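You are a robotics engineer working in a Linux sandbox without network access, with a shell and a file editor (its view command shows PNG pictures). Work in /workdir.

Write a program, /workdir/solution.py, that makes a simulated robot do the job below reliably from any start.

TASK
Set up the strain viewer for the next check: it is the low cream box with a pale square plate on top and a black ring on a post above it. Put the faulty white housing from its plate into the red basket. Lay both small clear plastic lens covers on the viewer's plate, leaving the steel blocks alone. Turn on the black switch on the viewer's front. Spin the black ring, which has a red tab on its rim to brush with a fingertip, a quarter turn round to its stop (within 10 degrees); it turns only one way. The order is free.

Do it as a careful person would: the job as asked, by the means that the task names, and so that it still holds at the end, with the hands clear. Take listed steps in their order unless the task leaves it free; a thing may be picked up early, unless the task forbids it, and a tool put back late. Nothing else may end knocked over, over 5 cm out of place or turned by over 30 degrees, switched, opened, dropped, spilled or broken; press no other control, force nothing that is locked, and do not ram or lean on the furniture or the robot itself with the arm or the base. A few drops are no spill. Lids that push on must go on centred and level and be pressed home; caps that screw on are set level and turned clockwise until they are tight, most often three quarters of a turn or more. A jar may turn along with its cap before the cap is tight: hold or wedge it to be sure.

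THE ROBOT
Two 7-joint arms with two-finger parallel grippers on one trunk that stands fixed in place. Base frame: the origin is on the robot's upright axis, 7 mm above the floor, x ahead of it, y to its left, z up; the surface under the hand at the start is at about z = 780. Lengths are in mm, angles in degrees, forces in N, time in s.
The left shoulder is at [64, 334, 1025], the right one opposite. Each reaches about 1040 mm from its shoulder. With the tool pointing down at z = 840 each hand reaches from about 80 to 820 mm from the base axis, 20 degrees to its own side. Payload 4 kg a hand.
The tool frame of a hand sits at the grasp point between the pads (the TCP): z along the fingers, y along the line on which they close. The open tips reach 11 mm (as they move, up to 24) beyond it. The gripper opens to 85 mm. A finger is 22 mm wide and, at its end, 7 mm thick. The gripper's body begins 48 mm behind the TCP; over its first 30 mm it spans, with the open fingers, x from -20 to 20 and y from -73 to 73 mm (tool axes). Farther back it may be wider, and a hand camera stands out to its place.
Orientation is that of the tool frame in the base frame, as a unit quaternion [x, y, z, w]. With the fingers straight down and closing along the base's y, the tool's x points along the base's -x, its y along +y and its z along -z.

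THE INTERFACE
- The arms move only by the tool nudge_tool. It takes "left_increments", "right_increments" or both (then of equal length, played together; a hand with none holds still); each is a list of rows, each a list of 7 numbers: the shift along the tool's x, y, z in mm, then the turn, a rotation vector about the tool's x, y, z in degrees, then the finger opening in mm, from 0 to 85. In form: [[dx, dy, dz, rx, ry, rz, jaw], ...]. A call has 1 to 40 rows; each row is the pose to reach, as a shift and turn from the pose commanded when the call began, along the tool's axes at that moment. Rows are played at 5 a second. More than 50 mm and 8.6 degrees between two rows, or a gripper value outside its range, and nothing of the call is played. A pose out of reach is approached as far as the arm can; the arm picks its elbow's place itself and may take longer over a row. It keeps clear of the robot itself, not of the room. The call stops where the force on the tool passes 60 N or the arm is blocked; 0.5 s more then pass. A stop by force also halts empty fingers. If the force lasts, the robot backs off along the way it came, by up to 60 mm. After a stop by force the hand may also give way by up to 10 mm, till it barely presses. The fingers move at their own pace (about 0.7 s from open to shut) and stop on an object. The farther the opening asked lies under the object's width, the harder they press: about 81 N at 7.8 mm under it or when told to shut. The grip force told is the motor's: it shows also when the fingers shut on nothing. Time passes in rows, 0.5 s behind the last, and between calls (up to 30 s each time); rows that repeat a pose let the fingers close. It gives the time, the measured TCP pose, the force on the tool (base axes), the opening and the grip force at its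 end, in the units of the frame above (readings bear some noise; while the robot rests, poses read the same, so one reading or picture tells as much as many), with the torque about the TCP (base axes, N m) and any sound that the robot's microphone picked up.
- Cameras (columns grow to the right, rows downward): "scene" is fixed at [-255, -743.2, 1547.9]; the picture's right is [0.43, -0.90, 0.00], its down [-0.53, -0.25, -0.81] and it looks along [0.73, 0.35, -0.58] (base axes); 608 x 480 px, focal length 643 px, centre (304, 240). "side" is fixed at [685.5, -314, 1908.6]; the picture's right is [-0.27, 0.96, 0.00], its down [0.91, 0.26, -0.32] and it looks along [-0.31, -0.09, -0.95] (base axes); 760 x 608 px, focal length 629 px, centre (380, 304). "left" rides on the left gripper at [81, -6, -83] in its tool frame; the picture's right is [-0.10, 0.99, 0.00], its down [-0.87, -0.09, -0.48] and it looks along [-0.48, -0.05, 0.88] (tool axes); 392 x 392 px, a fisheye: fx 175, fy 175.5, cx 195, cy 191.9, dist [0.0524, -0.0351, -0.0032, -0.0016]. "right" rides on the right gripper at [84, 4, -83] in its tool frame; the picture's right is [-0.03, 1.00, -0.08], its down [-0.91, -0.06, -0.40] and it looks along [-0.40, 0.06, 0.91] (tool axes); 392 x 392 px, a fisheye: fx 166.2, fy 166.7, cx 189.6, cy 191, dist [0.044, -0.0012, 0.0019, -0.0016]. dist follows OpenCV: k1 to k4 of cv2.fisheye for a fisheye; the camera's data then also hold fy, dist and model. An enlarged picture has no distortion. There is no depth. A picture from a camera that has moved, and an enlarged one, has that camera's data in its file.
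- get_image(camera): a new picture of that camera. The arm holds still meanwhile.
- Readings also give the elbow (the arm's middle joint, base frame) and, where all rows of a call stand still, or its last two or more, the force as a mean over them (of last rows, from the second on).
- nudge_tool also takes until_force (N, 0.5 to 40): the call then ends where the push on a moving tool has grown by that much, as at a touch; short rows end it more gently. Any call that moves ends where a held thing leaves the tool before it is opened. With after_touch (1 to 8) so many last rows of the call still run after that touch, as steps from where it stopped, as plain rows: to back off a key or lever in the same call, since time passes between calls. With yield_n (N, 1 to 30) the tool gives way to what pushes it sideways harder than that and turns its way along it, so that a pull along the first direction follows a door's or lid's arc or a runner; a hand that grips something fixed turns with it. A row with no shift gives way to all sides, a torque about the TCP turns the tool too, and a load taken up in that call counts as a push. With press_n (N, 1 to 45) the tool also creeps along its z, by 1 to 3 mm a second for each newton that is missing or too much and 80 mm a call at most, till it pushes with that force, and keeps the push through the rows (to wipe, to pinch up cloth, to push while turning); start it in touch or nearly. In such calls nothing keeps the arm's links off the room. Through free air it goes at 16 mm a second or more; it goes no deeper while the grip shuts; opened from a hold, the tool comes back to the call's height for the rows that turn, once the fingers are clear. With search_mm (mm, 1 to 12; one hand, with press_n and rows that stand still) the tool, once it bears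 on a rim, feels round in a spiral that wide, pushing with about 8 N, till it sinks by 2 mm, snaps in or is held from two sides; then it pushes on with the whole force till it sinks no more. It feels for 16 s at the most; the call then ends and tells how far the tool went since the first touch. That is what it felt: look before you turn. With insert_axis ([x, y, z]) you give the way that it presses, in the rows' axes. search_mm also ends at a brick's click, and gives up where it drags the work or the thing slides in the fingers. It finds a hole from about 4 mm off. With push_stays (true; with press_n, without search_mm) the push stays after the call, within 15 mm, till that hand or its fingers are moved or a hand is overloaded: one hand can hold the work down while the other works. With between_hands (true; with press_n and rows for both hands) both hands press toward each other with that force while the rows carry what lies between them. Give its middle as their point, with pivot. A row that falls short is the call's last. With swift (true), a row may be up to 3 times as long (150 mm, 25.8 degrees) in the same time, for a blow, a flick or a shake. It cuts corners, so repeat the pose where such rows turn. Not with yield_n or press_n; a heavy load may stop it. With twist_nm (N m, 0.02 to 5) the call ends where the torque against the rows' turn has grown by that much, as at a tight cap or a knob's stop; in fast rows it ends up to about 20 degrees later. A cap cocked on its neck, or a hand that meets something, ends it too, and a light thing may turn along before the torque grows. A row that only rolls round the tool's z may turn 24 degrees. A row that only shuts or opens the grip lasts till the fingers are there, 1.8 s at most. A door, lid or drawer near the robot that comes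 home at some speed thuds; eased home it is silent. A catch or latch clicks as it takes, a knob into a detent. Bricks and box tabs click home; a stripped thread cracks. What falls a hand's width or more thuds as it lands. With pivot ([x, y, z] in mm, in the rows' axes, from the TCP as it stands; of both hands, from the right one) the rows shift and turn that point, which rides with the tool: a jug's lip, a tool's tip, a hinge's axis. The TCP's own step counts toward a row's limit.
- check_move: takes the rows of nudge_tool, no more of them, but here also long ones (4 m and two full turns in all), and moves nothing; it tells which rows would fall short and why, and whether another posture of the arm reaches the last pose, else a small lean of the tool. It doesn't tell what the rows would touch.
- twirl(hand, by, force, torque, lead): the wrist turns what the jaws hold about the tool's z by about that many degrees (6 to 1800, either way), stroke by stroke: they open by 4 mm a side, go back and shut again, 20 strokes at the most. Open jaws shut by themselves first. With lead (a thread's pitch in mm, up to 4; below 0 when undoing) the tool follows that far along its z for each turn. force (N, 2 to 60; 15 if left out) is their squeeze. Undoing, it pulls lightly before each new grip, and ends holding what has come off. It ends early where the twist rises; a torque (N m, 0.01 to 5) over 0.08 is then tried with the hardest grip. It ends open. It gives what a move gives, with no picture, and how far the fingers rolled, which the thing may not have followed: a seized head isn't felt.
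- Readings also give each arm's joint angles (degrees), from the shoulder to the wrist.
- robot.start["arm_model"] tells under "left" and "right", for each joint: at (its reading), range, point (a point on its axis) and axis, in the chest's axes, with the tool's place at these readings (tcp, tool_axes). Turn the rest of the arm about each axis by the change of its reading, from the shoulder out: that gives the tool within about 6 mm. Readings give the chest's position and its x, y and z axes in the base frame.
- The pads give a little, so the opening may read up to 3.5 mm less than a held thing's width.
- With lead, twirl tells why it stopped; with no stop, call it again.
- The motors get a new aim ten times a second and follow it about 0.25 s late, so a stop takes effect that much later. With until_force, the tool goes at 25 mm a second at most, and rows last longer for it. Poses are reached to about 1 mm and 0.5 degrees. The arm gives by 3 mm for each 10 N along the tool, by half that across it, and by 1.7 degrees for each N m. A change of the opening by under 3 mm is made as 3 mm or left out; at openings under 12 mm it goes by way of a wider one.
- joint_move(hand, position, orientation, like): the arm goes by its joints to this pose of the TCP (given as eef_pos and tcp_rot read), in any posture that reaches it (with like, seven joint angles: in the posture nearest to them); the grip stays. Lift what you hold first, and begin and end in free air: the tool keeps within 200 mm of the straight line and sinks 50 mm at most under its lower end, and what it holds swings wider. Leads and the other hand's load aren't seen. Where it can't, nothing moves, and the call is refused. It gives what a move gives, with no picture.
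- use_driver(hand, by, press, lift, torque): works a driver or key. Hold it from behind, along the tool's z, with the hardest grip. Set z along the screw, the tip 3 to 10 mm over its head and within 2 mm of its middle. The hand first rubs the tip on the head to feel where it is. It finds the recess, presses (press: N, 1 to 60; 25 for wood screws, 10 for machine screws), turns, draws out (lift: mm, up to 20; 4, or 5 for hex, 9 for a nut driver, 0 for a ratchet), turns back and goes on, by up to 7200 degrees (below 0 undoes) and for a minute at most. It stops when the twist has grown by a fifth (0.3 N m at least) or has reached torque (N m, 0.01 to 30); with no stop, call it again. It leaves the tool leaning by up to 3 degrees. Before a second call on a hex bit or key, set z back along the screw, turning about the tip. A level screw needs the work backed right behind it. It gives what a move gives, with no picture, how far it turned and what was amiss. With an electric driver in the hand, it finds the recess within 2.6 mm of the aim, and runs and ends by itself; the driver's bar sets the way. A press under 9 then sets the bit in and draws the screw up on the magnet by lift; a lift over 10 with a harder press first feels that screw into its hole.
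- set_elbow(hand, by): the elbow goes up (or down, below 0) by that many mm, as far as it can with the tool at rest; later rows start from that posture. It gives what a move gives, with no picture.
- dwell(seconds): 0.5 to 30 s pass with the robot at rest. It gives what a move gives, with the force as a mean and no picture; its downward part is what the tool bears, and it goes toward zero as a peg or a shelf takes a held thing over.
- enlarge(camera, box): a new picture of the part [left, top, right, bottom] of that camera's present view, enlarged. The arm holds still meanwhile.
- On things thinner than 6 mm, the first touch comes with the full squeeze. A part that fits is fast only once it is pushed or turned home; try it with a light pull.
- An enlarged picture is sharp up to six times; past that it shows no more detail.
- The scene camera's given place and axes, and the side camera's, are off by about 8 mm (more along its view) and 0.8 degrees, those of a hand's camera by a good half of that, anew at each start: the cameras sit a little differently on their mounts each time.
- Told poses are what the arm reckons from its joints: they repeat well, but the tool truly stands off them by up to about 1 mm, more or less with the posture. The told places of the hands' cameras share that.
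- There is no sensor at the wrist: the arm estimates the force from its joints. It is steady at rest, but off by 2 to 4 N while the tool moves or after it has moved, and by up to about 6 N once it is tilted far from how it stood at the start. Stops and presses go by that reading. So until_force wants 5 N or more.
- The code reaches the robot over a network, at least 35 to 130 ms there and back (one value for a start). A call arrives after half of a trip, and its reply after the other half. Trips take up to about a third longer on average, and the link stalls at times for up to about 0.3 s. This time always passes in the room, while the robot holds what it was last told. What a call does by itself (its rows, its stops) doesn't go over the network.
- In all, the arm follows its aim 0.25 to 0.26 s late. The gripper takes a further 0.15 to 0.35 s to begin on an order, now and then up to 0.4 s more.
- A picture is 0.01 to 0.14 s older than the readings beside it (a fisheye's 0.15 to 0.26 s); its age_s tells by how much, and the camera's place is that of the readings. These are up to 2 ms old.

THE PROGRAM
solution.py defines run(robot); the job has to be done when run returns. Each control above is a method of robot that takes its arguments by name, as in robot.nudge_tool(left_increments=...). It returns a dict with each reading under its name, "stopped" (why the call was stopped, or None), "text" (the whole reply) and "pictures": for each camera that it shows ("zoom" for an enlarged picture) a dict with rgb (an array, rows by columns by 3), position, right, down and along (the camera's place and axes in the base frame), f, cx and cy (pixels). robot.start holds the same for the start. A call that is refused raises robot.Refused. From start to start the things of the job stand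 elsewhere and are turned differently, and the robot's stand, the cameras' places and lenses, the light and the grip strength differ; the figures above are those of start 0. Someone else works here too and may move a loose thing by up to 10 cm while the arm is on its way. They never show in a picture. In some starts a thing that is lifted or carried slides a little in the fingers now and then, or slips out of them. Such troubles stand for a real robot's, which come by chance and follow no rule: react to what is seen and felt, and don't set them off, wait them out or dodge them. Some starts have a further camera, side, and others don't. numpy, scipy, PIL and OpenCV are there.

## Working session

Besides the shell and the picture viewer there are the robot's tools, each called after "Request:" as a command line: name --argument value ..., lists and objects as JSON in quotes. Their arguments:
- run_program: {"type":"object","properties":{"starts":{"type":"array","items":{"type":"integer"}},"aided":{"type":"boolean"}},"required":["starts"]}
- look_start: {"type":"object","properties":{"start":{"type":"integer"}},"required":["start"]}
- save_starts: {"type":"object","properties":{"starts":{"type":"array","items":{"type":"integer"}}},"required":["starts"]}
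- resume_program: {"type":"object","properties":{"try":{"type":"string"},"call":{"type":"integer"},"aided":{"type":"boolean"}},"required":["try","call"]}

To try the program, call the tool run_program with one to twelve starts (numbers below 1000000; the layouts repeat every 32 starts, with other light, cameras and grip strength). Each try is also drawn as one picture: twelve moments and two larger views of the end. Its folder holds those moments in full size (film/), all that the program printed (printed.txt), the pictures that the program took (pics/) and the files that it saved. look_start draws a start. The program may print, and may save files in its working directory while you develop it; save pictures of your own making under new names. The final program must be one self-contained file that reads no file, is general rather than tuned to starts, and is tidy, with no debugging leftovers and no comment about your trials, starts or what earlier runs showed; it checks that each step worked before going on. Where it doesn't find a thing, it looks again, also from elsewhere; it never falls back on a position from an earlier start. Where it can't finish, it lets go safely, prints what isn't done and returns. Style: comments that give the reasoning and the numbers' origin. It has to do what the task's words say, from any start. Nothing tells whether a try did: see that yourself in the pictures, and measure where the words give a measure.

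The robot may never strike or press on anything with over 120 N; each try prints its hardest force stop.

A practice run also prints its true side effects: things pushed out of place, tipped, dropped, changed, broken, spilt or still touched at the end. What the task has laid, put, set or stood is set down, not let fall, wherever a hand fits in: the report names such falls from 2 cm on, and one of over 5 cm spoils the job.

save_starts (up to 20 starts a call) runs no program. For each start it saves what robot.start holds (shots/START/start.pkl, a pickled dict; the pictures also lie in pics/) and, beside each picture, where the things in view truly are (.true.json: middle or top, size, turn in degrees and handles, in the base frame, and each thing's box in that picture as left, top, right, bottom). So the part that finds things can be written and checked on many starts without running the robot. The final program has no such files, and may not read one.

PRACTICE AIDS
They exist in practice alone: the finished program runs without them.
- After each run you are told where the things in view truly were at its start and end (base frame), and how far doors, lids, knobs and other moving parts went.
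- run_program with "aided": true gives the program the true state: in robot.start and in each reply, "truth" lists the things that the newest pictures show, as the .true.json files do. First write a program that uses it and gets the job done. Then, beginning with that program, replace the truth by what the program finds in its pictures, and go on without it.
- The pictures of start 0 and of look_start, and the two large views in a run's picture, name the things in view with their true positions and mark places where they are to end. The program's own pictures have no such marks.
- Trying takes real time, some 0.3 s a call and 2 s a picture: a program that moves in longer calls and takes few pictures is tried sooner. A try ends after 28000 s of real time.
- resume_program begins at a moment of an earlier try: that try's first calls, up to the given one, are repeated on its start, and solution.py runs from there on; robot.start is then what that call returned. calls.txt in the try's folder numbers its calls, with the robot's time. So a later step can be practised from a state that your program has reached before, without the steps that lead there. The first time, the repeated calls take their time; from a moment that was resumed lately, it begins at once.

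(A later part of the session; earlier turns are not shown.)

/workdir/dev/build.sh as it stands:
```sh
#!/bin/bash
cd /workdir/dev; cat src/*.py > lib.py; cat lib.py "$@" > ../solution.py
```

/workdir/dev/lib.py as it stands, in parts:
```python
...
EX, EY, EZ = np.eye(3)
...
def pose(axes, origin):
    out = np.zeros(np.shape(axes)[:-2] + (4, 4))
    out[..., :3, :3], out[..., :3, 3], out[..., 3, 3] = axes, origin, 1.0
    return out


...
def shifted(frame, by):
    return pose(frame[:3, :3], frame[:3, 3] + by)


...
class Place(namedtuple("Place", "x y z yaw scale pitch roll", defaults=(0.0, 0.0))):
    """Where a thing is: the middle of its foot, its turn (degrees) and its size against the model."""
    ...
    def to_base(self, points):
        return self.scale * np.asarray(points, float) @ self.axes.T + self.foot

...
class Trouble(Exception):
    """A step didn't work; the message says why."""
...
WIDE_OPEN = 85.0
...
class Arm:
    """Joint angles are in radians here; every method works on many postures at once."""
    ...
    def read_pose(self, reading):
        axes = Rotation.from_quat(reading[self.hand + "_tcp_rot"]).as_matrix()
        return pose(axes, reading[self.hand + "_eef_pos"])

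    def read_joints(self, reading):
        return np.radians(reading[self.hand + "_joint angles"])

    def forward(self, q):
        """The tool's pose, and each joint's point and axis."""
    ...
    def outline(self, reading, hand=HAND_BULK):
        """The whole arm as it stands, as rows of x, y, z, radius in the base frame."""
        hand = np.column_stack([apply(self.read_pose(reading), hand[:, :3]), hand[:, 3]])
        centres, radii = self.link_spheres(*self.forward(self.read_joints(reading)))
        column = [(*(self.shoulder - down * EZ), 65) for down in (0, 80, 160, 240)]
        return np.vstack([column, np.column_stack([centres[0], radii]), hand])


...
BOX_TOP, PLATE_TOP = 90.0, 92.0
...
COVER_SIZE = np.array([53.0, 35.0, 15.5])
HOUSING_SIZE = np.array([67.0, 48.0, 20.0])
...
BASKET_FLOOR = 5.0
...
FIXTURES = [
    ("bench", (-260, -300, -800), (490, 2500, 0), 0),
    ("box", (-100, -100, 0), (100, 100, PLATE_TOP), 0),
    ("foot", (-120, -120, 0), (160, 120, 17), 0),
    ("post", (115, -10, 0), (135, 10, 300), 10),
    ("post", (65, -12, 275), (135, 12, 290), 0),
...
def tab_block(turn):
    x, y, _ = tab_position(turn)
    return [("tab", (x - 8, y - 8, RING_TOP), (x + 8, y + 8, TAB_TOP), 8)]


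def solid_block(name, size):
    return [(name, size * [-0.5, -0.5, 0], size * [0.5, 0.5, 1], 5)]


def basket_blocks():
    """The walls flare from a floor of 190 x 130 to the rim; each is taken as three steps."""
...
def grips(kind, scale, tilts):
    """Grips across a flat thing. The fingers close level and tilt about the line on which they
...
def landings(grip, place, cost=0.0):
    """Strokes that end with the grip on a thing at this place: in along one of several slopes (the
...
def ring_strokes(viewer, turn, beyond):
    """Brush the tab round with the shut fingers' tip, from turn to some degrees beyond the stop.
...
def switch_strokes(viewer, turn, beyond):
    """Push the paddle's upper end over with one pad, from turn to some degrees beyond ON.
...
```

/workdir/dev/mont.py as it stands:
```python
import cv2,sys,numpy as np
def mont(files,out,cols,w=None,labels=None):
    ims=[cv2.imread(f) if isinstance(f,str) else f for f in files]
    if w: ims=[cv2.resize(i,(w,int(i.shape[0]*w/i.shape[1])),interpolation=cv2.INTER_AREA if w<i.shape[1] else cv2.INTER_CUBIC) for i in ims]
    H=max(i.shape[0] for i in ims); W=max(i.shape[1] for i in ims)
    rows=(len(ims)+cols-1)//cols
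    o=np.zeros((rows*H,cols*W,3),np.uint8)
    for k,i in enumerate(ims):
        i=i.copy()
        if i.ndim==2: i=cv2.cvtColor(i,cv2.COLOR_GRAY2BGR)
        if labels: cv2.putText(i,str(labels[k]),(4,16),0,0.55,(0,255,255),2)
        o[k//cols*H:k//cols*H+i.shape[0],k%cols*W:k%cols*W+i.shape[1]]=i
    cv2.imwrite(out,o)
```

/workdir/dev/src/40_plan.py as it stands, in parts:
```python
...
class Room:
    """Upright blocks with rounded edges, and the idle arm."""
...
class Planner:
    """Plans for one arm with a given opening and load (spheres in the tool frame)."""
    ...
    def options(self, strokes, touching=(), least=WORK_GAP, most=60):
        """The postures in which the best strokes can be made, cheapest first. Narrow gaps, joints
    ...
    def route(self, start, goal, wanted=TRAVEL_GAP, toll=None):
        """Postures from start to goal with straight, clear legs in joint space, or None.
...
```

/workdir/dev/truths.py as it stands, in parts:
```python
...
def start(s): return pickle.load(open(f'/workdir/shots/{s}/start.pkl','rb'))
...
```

```bash
cd /workdir/dev; cat > src/55_body.py <<'E'
# ----------------------------------------------------------------------------------------------
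# Driving the arms.
# ----------------------------------------------------------------------------------------------

GUARD = 8.0       # N that end a stroke as a touch: twice the error of the force reading


class Body:
    """Turns poses and postures into the robot's controls, and keeps the latest readings."""

    def __init__(self, robot):
        self.robot, self.reading = robot, robot.start
        self.arms = [Arm(hand, robot.start) for hand in ("left", "right")]
        self.jaw = {arm: min(self.width(arm), WIDE_OPEN) for arm in self.arms}

    def tool(self, arm):
        return arm.read_pose(self.reading)

    def joints(self, arm):
        return arm.read_joints(self.reading)

    def width(self, arm):
        return self.reading[arm.hand + "_width"]

    def send(self, control, **arguments):
        """Returns why the call was stopped, or None."""
        try:
            reply = getattr(self.robot, control)(**arguments)
        except self.robot.Refused as refusal:
            raise Trouble(f"the robot refused a move ({refusal})") from None
        self.reading = {**self.reading, **reply}
        return reply["stopped"]

    def glide(self, arm, poses, step=20.0, guard=None):
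        """Through the poses in straight lines, step mm and 6 degrees a row at the most.
        Returns why it was stopped, or None."""
        path = [self.tool(arm)]
        for goal in poses:
            here = path[-1]
            shift, turn = goal[:3, 3] - here[:3, 3], Rotation.from_matrix(here[:3, :3].T @ goal[:3, :3]).as_rotvec()
            count = int(max(np.linalg.norm(shift) / step, np.degrees(np.linalg.norm(turn)) / 6)) + 1
            path += [pose(here[:3, :3] @ Rotation.from_rotvec(t * turn).as_matrix(), here[:3, 3] + t * shift)
                     for t in np.arange(1, count + 1) / count]
        for first in range(1, len(path), 40):
            steps = np.linalg.inv(self.tool(arm)) @ np.array(path[first:first + 40])
            rows = np.column_stack([steps[:, :3, 3], Rotation.from_matrix(steps[:, :3, :3]).as_rotvec(degrees=True),
                                    np.full(len(steps), self.jaw[arm])])
            arguments = {arm.hand + "_increments": rows.tolist(), **({"until_force": guard} if guard else {})}
            stopped = self.send("nudge_tool", **arguments)
            if stopped:
                return stopped
        return None

    def set_jaw(self, arm, opening):
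        """The gripper may take 0.75 s to begin and 0.7 s to move, so the pose is held for six rows."""
        self.jaw[arm] = float(np.clip(opening, 0, WIDE_OPEN))
        self.send("nudge_tool", **{arm.hand + "_increments": [[0, 0, 0, 0, 0, 0, self.jaw[arm]]] * 6})
        return self.width(arm)

    def swing(self, arm, start, goal):
        """One leg of a route. joint_move goes straight in joint space as long as the tool neither
        strays nor sinks much, so a leg that would is halved. Returns why it was stopped, or None."""
        t = np.linspace(0, 1, 13)[:, None]
        tools = arm.forward(start + t * (goal - start))[0]
        trail = tools[:, :3, 3]
        stray = np.linalg.norm(trail - trail[0] - t * (trail[-1] - trail[0]), axis=1).max()
        if stray > 120 or trail[[0, -1], 2].min() - trail[:, 2].min() > 30 or np.abs(goal - start).max() > 1.6:
            middle = (start + goal) / 2
            return self.swing(arm, start, middle) or self.swing(arm, middle, goal)
        return self.send("joint_move", hand=arm.hand, position=trail[-1].tolist(), like=np.degrees(goal).tolist(),
                         orientation=Rotation.from_matrix(tools[-1, :3, :3]).as_quat().tolist())


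E
cat > probe1.py <<'E'

Kind=namedtuple('Kind','size hold_at sides')
HK=Kind(HOUSING_SIZE,-8,(0,180)); CK=Kind(COVER_SIZE,0,(0,90,180,270))
def run(robot):
    import time
    T={t['name']:t for t in robot.start['truth']}
    def refresh():
        for c in('side','scene'):
            T.update({t['name']:t for t in robot.get_image(camera=c)['truth']})
    s=T['reject basket']['size'][0]/236; st=T['strain viewer stage']
    v=Place(*st['top'][:2],st['top'][2]-92*s,st['yaw']+90,s)
    g=lambda n,z:Place(*T[n]['centre'][:2],z,T[n]['yaw'],s)
    b=g('reject basket',v.z)
    body=Body(robot); arm,idle=sorted(body.arms,key=lambda a:np.linalg.norm(a.shoulder-v.foot))
    H=arm.hand
    send=body.send
    def logged(c,**a):
        r=send(c,**a); R=body.reading
        T.update({t['name']:t for t in R['truth']})
        print(c,R['time'],r,'pos',R[H+'_eef_pos'],'F',R[H+'_ft_force'],'w',R[H+'_width'],R[H+'_gripper_force'],'dq',np.round(np.abs(np.array(a['like'])-R[H+'_joint angles']).max(),1) if 'like' in a else '', [T[k]['now'] for k in('strain viewer switch','strain viewer filter ring')], R.get('sound'))
        if r: print(R['text'][:300])
        return r
    body.send=logged
    def room(extra=[]): return Room([(v,FIXTURES+tab_block(0)),(b,basket_blocks())]+extra,idle.outline(body.reading))
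    def goto(pl,opts):
        q=body.joints(arm)
        for o in sorted(opts,key=lambda o:o.cost+np.abs(o.first-q).max())[:5]:
            t=time.time(); way=pl.route(q,o.first); print('route',way and len(way),round(time.time()-t,1),'cost',round(o.cost,1))
            if way:
                for a,c in zip(way,way[1:]): body.swing(arm,a,c)
                return o
    def move(name,kind,tilts,z,touch,spots,touch2):
        pl=g(name,z); r1=room([(pl,solid_block('target',kind.size))]); r2=room()
        takes=[(gr,Planner(arm,r1,gr.opening,gr.load).options(list(landings(gr,pl)),touch)) for gr in grips(kind,s,tilts)]
        takes=sorted([x for x in takes if x[1]],key=lambda x:x[0].cost+x[1][0].cost); best=[]
        for gr,A in takes:
            B=Planner(arm,r2,gr.opening,gr.load).options([x for p in spots for x in landings(gr,p)],touch2,most=25)
            if not B: continue
            D=np.abs(np.array([a.first for a in A])[:,None]-np.array([a.first for a in B])[None]).max(2)
            C=(2*D+np.array([a.cost for a in B])[None]).min(1)+gr.cost
            A=[a._replace(cost=a.cost+c) for a,c in zip(A,C)]
            best.append((min(a.cost for a in A),len(best),gr,A,B))
            if len(best)>5: break
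        _,_,gr,A,B=min(best); print(name,'grip',gr.lean,gr.tilt,gr.width)
        body.set_jaw(arm,gr.opening)
        o=goto(Planner(arm,r1,gr.opening),A)
        robot.get_image(camera=H)
        body.glide(arm,o.stroke.poses,5,GUARD)
        body.set_jaw(arm,gr.width-4)
        robot.get_image(camera=H)
        body.glide(arm,o.stroke.poses[-2::-1],12)
        o=goto(Planner(arm,r2,gr.width,gr.load),B)
        robot.get_image(camera=H)
        body.glide(arm,o.stroke.poses[:-1]+[shifted(o.stroke.poses[-1],-6*EZ)],3,GUARD); print('planned z',o.stroke.poses[-1][2,3])
        refresh(); print(T[name])
        body.set_jaw(arm,gr.opening)
        body.glide(arm,o.stroke.poses[-2::-1],12)
        robot.get_image(camera=H)
        refresh(); print(T[name],np.round(o.stroke.note,1))
    move('faulty housing',HK,(20,30,37,44,50),st['top'][2],('box',),[Place(*b.to_base([x,y,BASKET_FLOOR]),b.yaw+a,s) for x in(-50,0,50) for y in(-20,0,20) for a in range(0,360,30)],('basket floor','bench'))
    move('sample lens cover',CK,(30,37,44),v.z,('bench',),[Place(*v.to_base([x,y,PLATE_TOP]),v.yaw+a,s) for x in(-30,30) for y in(-30,30) for a in range(0,360,15)],('box',))
    pl=Planner(arm,room(),50); body.set_jaw(arm,50)
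    o=goto(pl,pl.options(list(switch_strokes(v,0,10)),('switch',)))
    for k,p in enumerate(o.stroke.poses):
        body.glide(arm,[p],4,30)
        T.update({t['name']:t for t in robot.enlarge(camera=H,box=[70,70,320,320])['truth']}); print(k,T['strain viewer switch']['now'])
    pl=Planner(arm,room(),0); body.set_jaw(arm,0)
    o=goto(pl,pl.options(list(ring_strokes(v,0,5)),('tab',)))
    for k,p in enumerate(o.stroke.poses):
        body.glide(arm,[p],4,12)
        T.update({t['name']:t for t in robot.enlarge(camera=H,box=[70,70,320,320])['truth']}); print(k,T['strain viewer filter ring']['now'])
    refresh()
E
./build.sh probe1.py
```

```text
(no output)
```

Request:
run_program --starts '[0]' --aided true

```text
start 0: the program ran to its end; ended at 124 s after 96 calls; force stops 0; side effects: none; picture: runs/006_start0/film.png
truly, at the start (base frame, mm): faulty housing middle [436.0, -486.0, 878.0], turned 85.0 degrees; reject basket middle [495.0, -230.0, 809.0], turned 141.0 degrees; sample lens cover middle [592.0, -719.0, 788.0], turned -80.0 degrees; strain viewer stage top [497.0, -538.0, 868.0], turned -93.0 degrees; dull lens cover middle [719.0, -381.0, 788.0], turned 10.0 degrees; strain viewer switch middle [389.0, -533.0, 830.0], turned to 0.0 degrees (shut 0.0, open 90.0); strain viewer filter ring middle [490.0, -538.0, 1052.0], turned to 0.0 degrees (shut 0.0, open 90.0); thickness gauge plunger middle [508.0, -11.0, 1022.0], slid to -0.0 (shut 0.0, open 43.0)
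truly, at the end (base frame, mm): faulty housing middle [506.0, -491.0, 878.0], turned 85.0 degrees; reject basket middle [495.0, -230.0, 809.0], turned 141.0 degrees; sample lens cover middle [466.0, -566.0, 876.0], turned -47.0 degrees; strain viewer stage top [497.0, -538.0, 868.0], turned -93.0 degrees; dull lens cover middle [719.0, -381.0, 788.0], turned 10.0 degrees; strain viewer switch middle [389.0, -533.0, 830.0], turned to 90.0 degrees (shut 0.0, open 90.0); strain viewer filter ring middle [492.0, -540.0, 1052.0], turned to 90.0 degrees (shut 0.0, open 90.0); thickness gauge plunger middle [508.0, -11.0, 1022.0], slid to -0.0 (shut 0.0, open 43.0)
truly, parts that move: strain viewer switch turns from 0 (shut) to 90 (open) degrees: 0 at the start, 0 to 90 on the way, 90 at the end; strain viewer filter ring turns from 0 (shut) to 90 (open) degrees: 0 at the start, 0 to 90 on the way, 90 at the end; thickness gauge plunger slides from 0 (shut) to 43 (open) mm: -0 at the start, -0 to -0 on the way, -0 at the end; test bench third drawer slides from 0 (shut) to 330 (open) mm: 0 at the start, 0 to 0 on the way, 0 at the end; light booth light selector turns from 0 (shut) to 120 (open) degrees: 0 at the start, 0 to 0 on the way, 0 at the end
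one
4 30.3
nudge_tool 88.1 None pos [373.1, -551.5, 860.1] F [1.2, -0.3, 1.8] w 50.1 0.5 dq  [42.1, 0.0] None
5 42.1
nudge_tool 89.1 None pos [372.7, -552.5, 861.3] F [1.4, 0.2, 1.2] w 50.1 0.7 dq  [47.1, 0.0] None
6 47.3
nudge_tool 89.9 None pos [372.4, -556.5, 861.9] F [0.5, 0.4, 1.7] w 50.1 1.4 dq  [66.3, 0.0] None
7 66.5
nudge_tool 90.7 None pos [373.0, -560.2, 862.2] F [0.9, 0.3, 2.0] w 50.1 0.2 dq  [83.0, 0.0] None
8 83.0
nudge_tool 91.5 None pos [373.4, -561.1, 861.5] F [-0.6, -0.5, 4.4] w 50.1 1.1 dq  [90.0, 0.0] None
9 90.0
nudge_tool 92.5 None pos [372.5, -555.9, 865.3] F [0.0, -1.5, 0.9] w 50.1 0.1 dq  [90.0, 0.0] None
10 90.0
nudge_tool 95.7 None pos [355.4, -554.6, 913.1] F [0.3, -0.3, -0.8] w 50.1 0.1 dq  [90.0, 0.0] None
11 90.0
nudge_tool 98.5 None pos [355.6, -554.6, 912.9] F [0.3, -0.5, -1.0] w 0.0 44.7 dq  [90.0, 0.0] None
route 3 0.1 cost 2.8
joint_move 102.0 None pos [318.9, -531.8, 1090.6] F [1.4, -0.8, 1.1] w 0.0 45.1 dq 3.9 [90.0, 0.0] None
joint_move 103.8 None pos [439.5, -505.3, 1140.4] F [-0.6, -2.0, 0.0] w 0.0 44.5 dq 1.7 [90.0, 0.0] None
nudge_tool 104.6 None pos [438.8, -504.3, 1141.8] F [-0.3, -2.0, 0.7] w 0.0 44.8 dq  [90.0, 0.0] None
0 0.0
nudge_tool 107.6 None pos [439.3, -505.5, 1095.4] F [1.9, 0.1, 0.9] w 0.0 44.9 dq  [90.0, 0.0] None
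1 0.0
nudge_tool 109.0 None pos [433.3, -516.2, 1096.7] F [-0.5, -1.7, 0.0] w 0.0 44.7 dq  [90.0, 0.0] None
2 0.0
nudge_tool 110.4 None pos [429.9, -528.9, 1095.4] F [-0.4, 1.8, 0.6] w 0.0 44.3 dq  [90.0, 12.0] None
3 12.0
nudge_tool 111.8 None pos [428.8, -540.7, 1095.5] F [0.3, 0.8, 1.2] w 0.0 44.8 dq  [90.0, 22.9] None
4 22.9
nudge_tool 113.2 None pos [431.7, -552.8, 1096.1] F [-0.5, 0.1, 0.8] w 0.0 44.9 dq  [90.0, 35.3] None
5 35.3
nudge_tool 114.4 None pos [433.9, -564.7, 1096.1] F [0.3, 0.0, 0.7] w 0.0 44.9 dq  [90.0, 46.4] None
6 46.4
nudge_tool 115.6 None pos [441.5, -573.1, 1095.7] F [0.3, 0.8, 1.1] w 0.0 44.9 dq  [90.0, 57.9] None
7 57.9
nudge_tool 117.0 None pos [448.4, -585.0, 1095.7] F [-0.8, -0.2, 1.4] w 0.0 45.2 dq  [90.0, 70.1] None
8 70.1
nudge_tool 118.4 None pos [458.3, -590.9, 1096.0] F [-3.5, -0.2, -0.8] w 0.0 44.7 dq  [90.0, 81.2] None
9 81.2
nudge_tool 119.9 None pos [466.6, -595.9, 1095.2] F [-9.0, 4.4, 1.1] w 0.0 44.8 dq  [90.0, 90.0] None
10 90.0
nudge_tool 121.3 None pos [458.8, -591.1, 1094.9] F [1.5, -0.5, 0.1] w 0.0 45.1 dq  [90.0, 90.0] None
11 90.0
nudge_tool 124.3 None pos [455.9, -590.2, 1141.1] F [1.3, -2.0, -0.4] w 0.0 44.6 dq  [90.0, 90.0] None
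12 90.0
```

```bash
cd /workdir; head -60 runs/006_start0/printed.txt | cut -c1-260; ls runs/006_start0/pics | grep png
```

```text
faulty housing grip 0 30 45.96610169491525
nudge_tool 4.2 None pos [324.4, -436.1, 1188.8] F [0.0, 0.0, -0.1] w 61.3 0.0 dq  [0.0, 0.0] None
route 3 0.2 cost 7.9
joint_move 8.3 None pos [349.8, -438.7, 1082.9] F [-2.1, 0.9, 1.3] w 61.3 0.1 dq 3.6 [0.0, 0.0] None
joint_move 12.1 None pos [390.1, -418.3, 996.4] F [-1.5, -0.6, 0.8] w 61.3 0.0 dq 3.4 [0.0, 0.0] None
joint_move 15.9 None pos [442.4, -413.8, 930.6] F [-1.1, -0.4, 1.2] w 61.3 0.1 dq 3.3 [0.0, 0.0] None
nudge_tool 20.9 None pos [435.2, -486.9, 894.8] F [-1.3, -2.4, 1.3] w 61.3 0.1 dq  [0.0, 0.0] None
nudge_tool 23.1 None pos [435.5, -487.1, 895.0] F [-1.1, -1.4, 0.3] w 42.3 0.1 dq  [0.0, 0.0] None
nudge_tool 25.5 None pos [443.2, -413.9, 931.3] F [-1.7, -3.1, -0.5] w 42.0 0.1 dq  [0.0, 0.0] None
route 2 0.0 cost 2.9
joint_move 28.3 None pos [493.4, -230.5, 895.2] F [-2.1, -1.1, 1.6] w 42.3 0.0 dq 2.0 [0.0, 0.0] None
nudge_tool 35.3 None pos [493.7, -230.7, 807.3] F [-1.7, -0.7, 5.2] w 42.3 0.1 dq  [0.0, 0.0] None
planned z 811.6611952169234
{'name': 'faulty housing', 'centre': [506.0, -491.0, 878.0], 'size': [64.0, 46.0, 19.0], 'yaw': 85.0, 'tilt': 0, 'foot_top_z': [868.0, 887.0]}
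nudge_tool 37.8 None pos [493.4, -230.7, 806.4] F [-0.7, -0.6, 2.3] w 61.3 0.0 dq  [0.0, 0.0] None
nudge_tool 40.3 None pos [494.3, -230.5, 896.1] F [-2.6, -0.3, -0.4] w 61.3 0.1 dq  [0.0, 0.0] None
{'name': 'faulty housing', 'centre': [506.0, -491.0, 878.0], 'size': [64.0, 46.0, 19.0], 'yaw': 85.0, 'tilt': 0, 'foot_top_z': [868.0, 887.0]} [ 495.  -230.   784.7  381.     1.     0.     0. ]
sample lens cover grip 270 44 50.75423728813559
nudge_tool 44.8 None pos [494.3, -230.7, 895.6] F [-2.6, -0.2, -0.1] w 66.4 0.0 dq  [0.0, 0.0] None
route 3 0.5 cost 6.3
joint_move 48.4 None pos [778.6, -587.8, 1069.2] F [0.0, 0.1, -1.4] w 66.4 0.0 dq 2.2 [0.0, 0.0] None
joint_move 50.9 None pos [543.7, -727.4, 860.2] F [2.6, -2.1, 0.8] w 66.4 0.0 dq 2.3 [0.0, 0.0] None
nudge_tool 55.3 None pos [585.7, -719.9, 805.5] F [3.5, -2.2, -0.3] w 66.4 0.0 dq  [0.0, 0.0] None
nudge_tool 57.6 None pos [585.8, -719.9, 805.4] F [3.5, -2.2, -0.4] w 50.1 14.6 dq  [0.0, 0.0] None
nudge_tool 60.0 None pos [543.6, -728.1, 860.5] F [-0.9, -1.5, -1.2] w 50.1 15.2 dq  [0.0, 0.0] None
route 3 0.2 cost 1.8
joint_move 61.7 None pos [480.7, -676.2, 911.9] F [0.2, -2.9, 0.2] w 50.1 14.0 dq 2.9 [0.0, 0.0] None
joint_move 63.1 None pos [430.7, -597.9, 949.1] F [2.7, -2.4, -0.2] w 50.1 14.6 dq 0.3 [0.0, 0.0] None
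nudge_tool 69.7 stopped in row 30 (right hand): the force on the tool changed by as much as was asked; the commanded pose now lies on the row's line, as far along as the tool got pos [461.5, -569.4, 893.6] F [2.8, -0.9, 2.8] w 50.1 14.3 dq  [0.0, 0.0] None
time: 69.7
left_eef_pos: [369.8, -69.6, 1210.4]
left_tcp_rot: [0.0, 1.0, 0.0, 0.0]
left_ft_force: [0.6, -1.5, 0.2]
left_ft_torque: [0.32, -0.14, 0.06]
left_width: 85.1
left_gripper_force: 0.1
left_joint angles: [47.0, 32.9, -16.0, 31.4, 9.7, 116.4, 123.8]
left_elbow: [218.9, 168.1, 1379.1]
right_eef
planned z 893.3063095785159
{'name': 'sample lens cover', 'centre': [466.0, -566.0, 876.0], 'size': [50.0, 33.0, 15.0], 'yaw': -47.0, 'tilt': 0, 'foot_top_z': [868.0, 884.0]}
nudge_tool 71.9 None pos [461.5, -569.4, 893.6] F [2.9, -0.7, 2.0] w 66.1 0.1 dq  [0.0, 0.0] None
nudge_tool 74.4 None pos [430.4, -598.8, 948.5] F [3.0, -0.5, -0.2] w 66.1 0.1 dq  [0.0, 0.0] None
{'name': 'sample lens cover', 'centre': [466.0, -566.0, 876.0], 'size': [50.0, 33.0, 15.0], 'yaw': -47.0, 'tilt': 0, 'foot_top_z': [868.0, 883.0]} [ 466.8 -565.2  868.   312.     1.     0.     0. ]
nudge_tool 76.8 None pos [430.6, -598.7, 948.5] F [2.8, -0.6, -0.7] w 50.1 0.2 dq  [0.0, 0.0] None
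route 3 0.1 cost 3.6
joint_move 79.0 None pos [377.5, -539.6, 911.9] F [2.4, -0.1, 0.2] w 50.1 0.0 dq 2.2 [0.0, 0.0] None
joint_move 80.7 None pos [356.8, -536.9, 901.1] F [1.1, -1.6, 1.5] w 50.1 0.0 dq 2.9 [0.0, 0.0] None
nudge_tool 81.5 None pos [356.7, -537.0, 900.0] F [1.5, -1.1, 1.7] w 50.1 0.2 dq  [0.0, 0.0] None
0 0.0
nudge_tool 84.7 None pos [373.3, -537.1, 853.5] F [-0.7, -0.2, 1.6] w 50.1 0.1 dq  [0.0, 0.0] None
1 0.0
nudge_tool 85.7 None pos [373.9, -543.4, 853.5] F [-0.4, -0.5, 1.2] w 50.1 0.1 dq  [0.0, 0.0] None
2 0.0
nudge_tool 86.5 None pos [373.4, -545.4, 856.9] F [0.6, -0.2, 0.2] w 50.1 0.6 dq  [13.1, 0.0] None
3 13.2
nudge_tool 87.3 None pos [373.7, -548.9, 859.3] F [1.9, 0.6, 1.9] w 50.1 0.6 dq  [29.9, 0.0] None
4 30.3
nudge_tool 88.1 None pos [373.1, -551.5, 860.1] F [1.2, -0.3, 1.8] w 50.1 0.5 dq  [42.1, 0.0] None
5 42.1
000_left.png
000_right.png
000_scene.png
000_side.png
007_right.png
011_right.png
015_right.png
018_side.png
019_scene.png
022_right.png
023_side.png
025_scene.png
030_right.png
034_right.png
039_right.png
042_side.png
043_scene.png
046_right.png
047_side.png
048_scene.png
054_zoom.png
056_zoom.png
058_zoom.png
061_zoom.png
063_zoom.png
065_zoom.png
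067_zoom.png
069_zoom.png
071_zoom.png
073_zoom.png
076_zoom.png
078_zoom.png
085_zoom.png
087_zoom.png
089_zoom.png
092_zoom.png
094_zoom.png
096_zoom.png
098_zoom.png
100_zoom.png
103_zoom.png
105_zoom.png
107_zoom.png
109_zoom.png
112_zoom.png
113_side.png
114_scene.png
```

View /workdir/runs/006_start0/film.png

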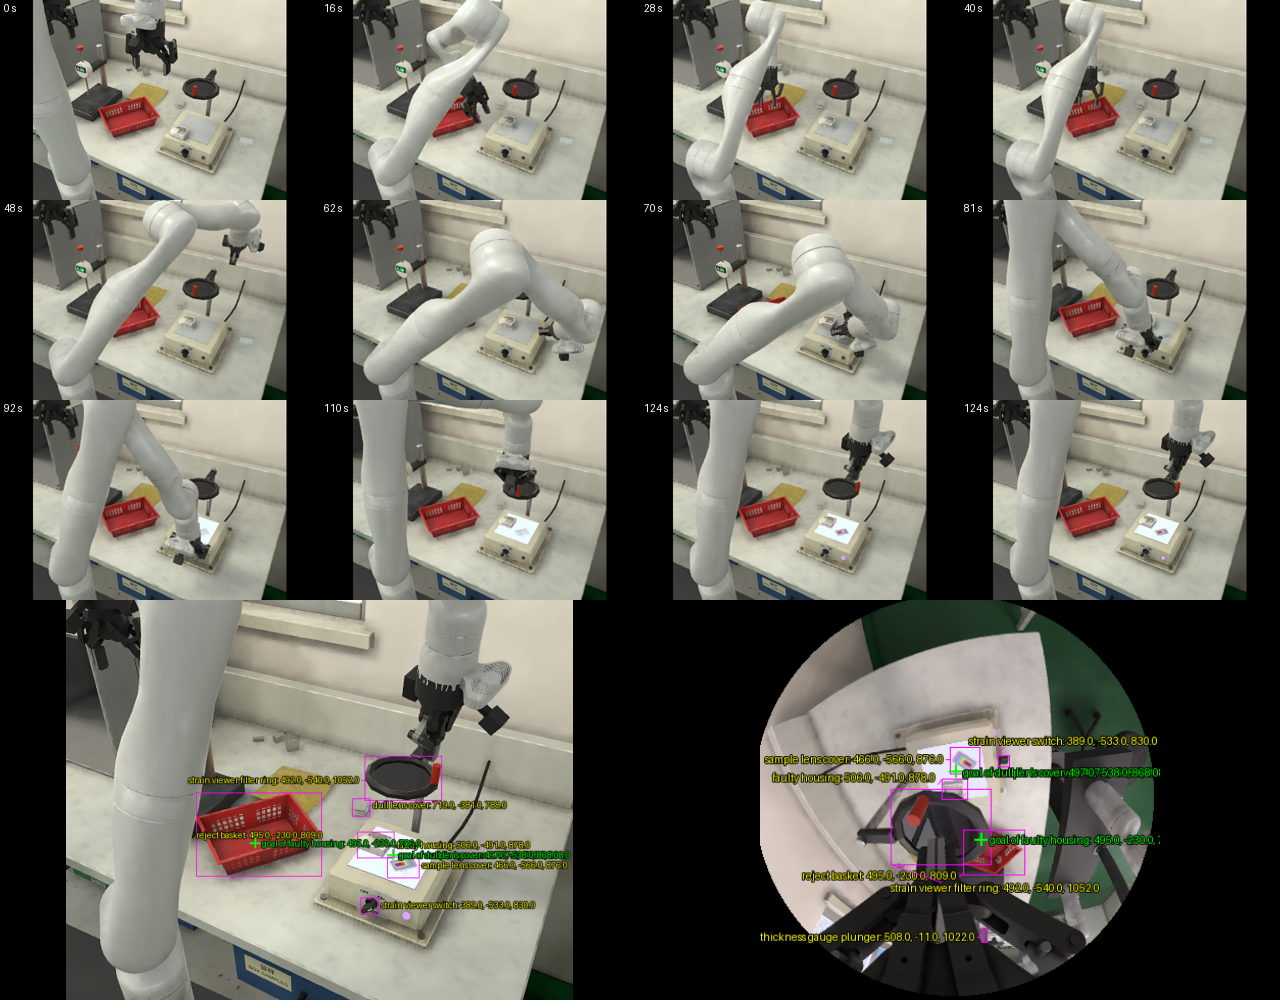

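```bash
cd /workdir/dev; python3 -c "
from mont import *
P='../runs/006_start0/pics/'
f=['007_right','011_right','015_right','030_right','034_right','039_right','046_right','054_zoom','073_zoom','078_zoom','085_zoom','112_zoom']
mont([P+x+'.png' for x in f],'m1.png',4,labels=f)"
```

```text
(no output)
```

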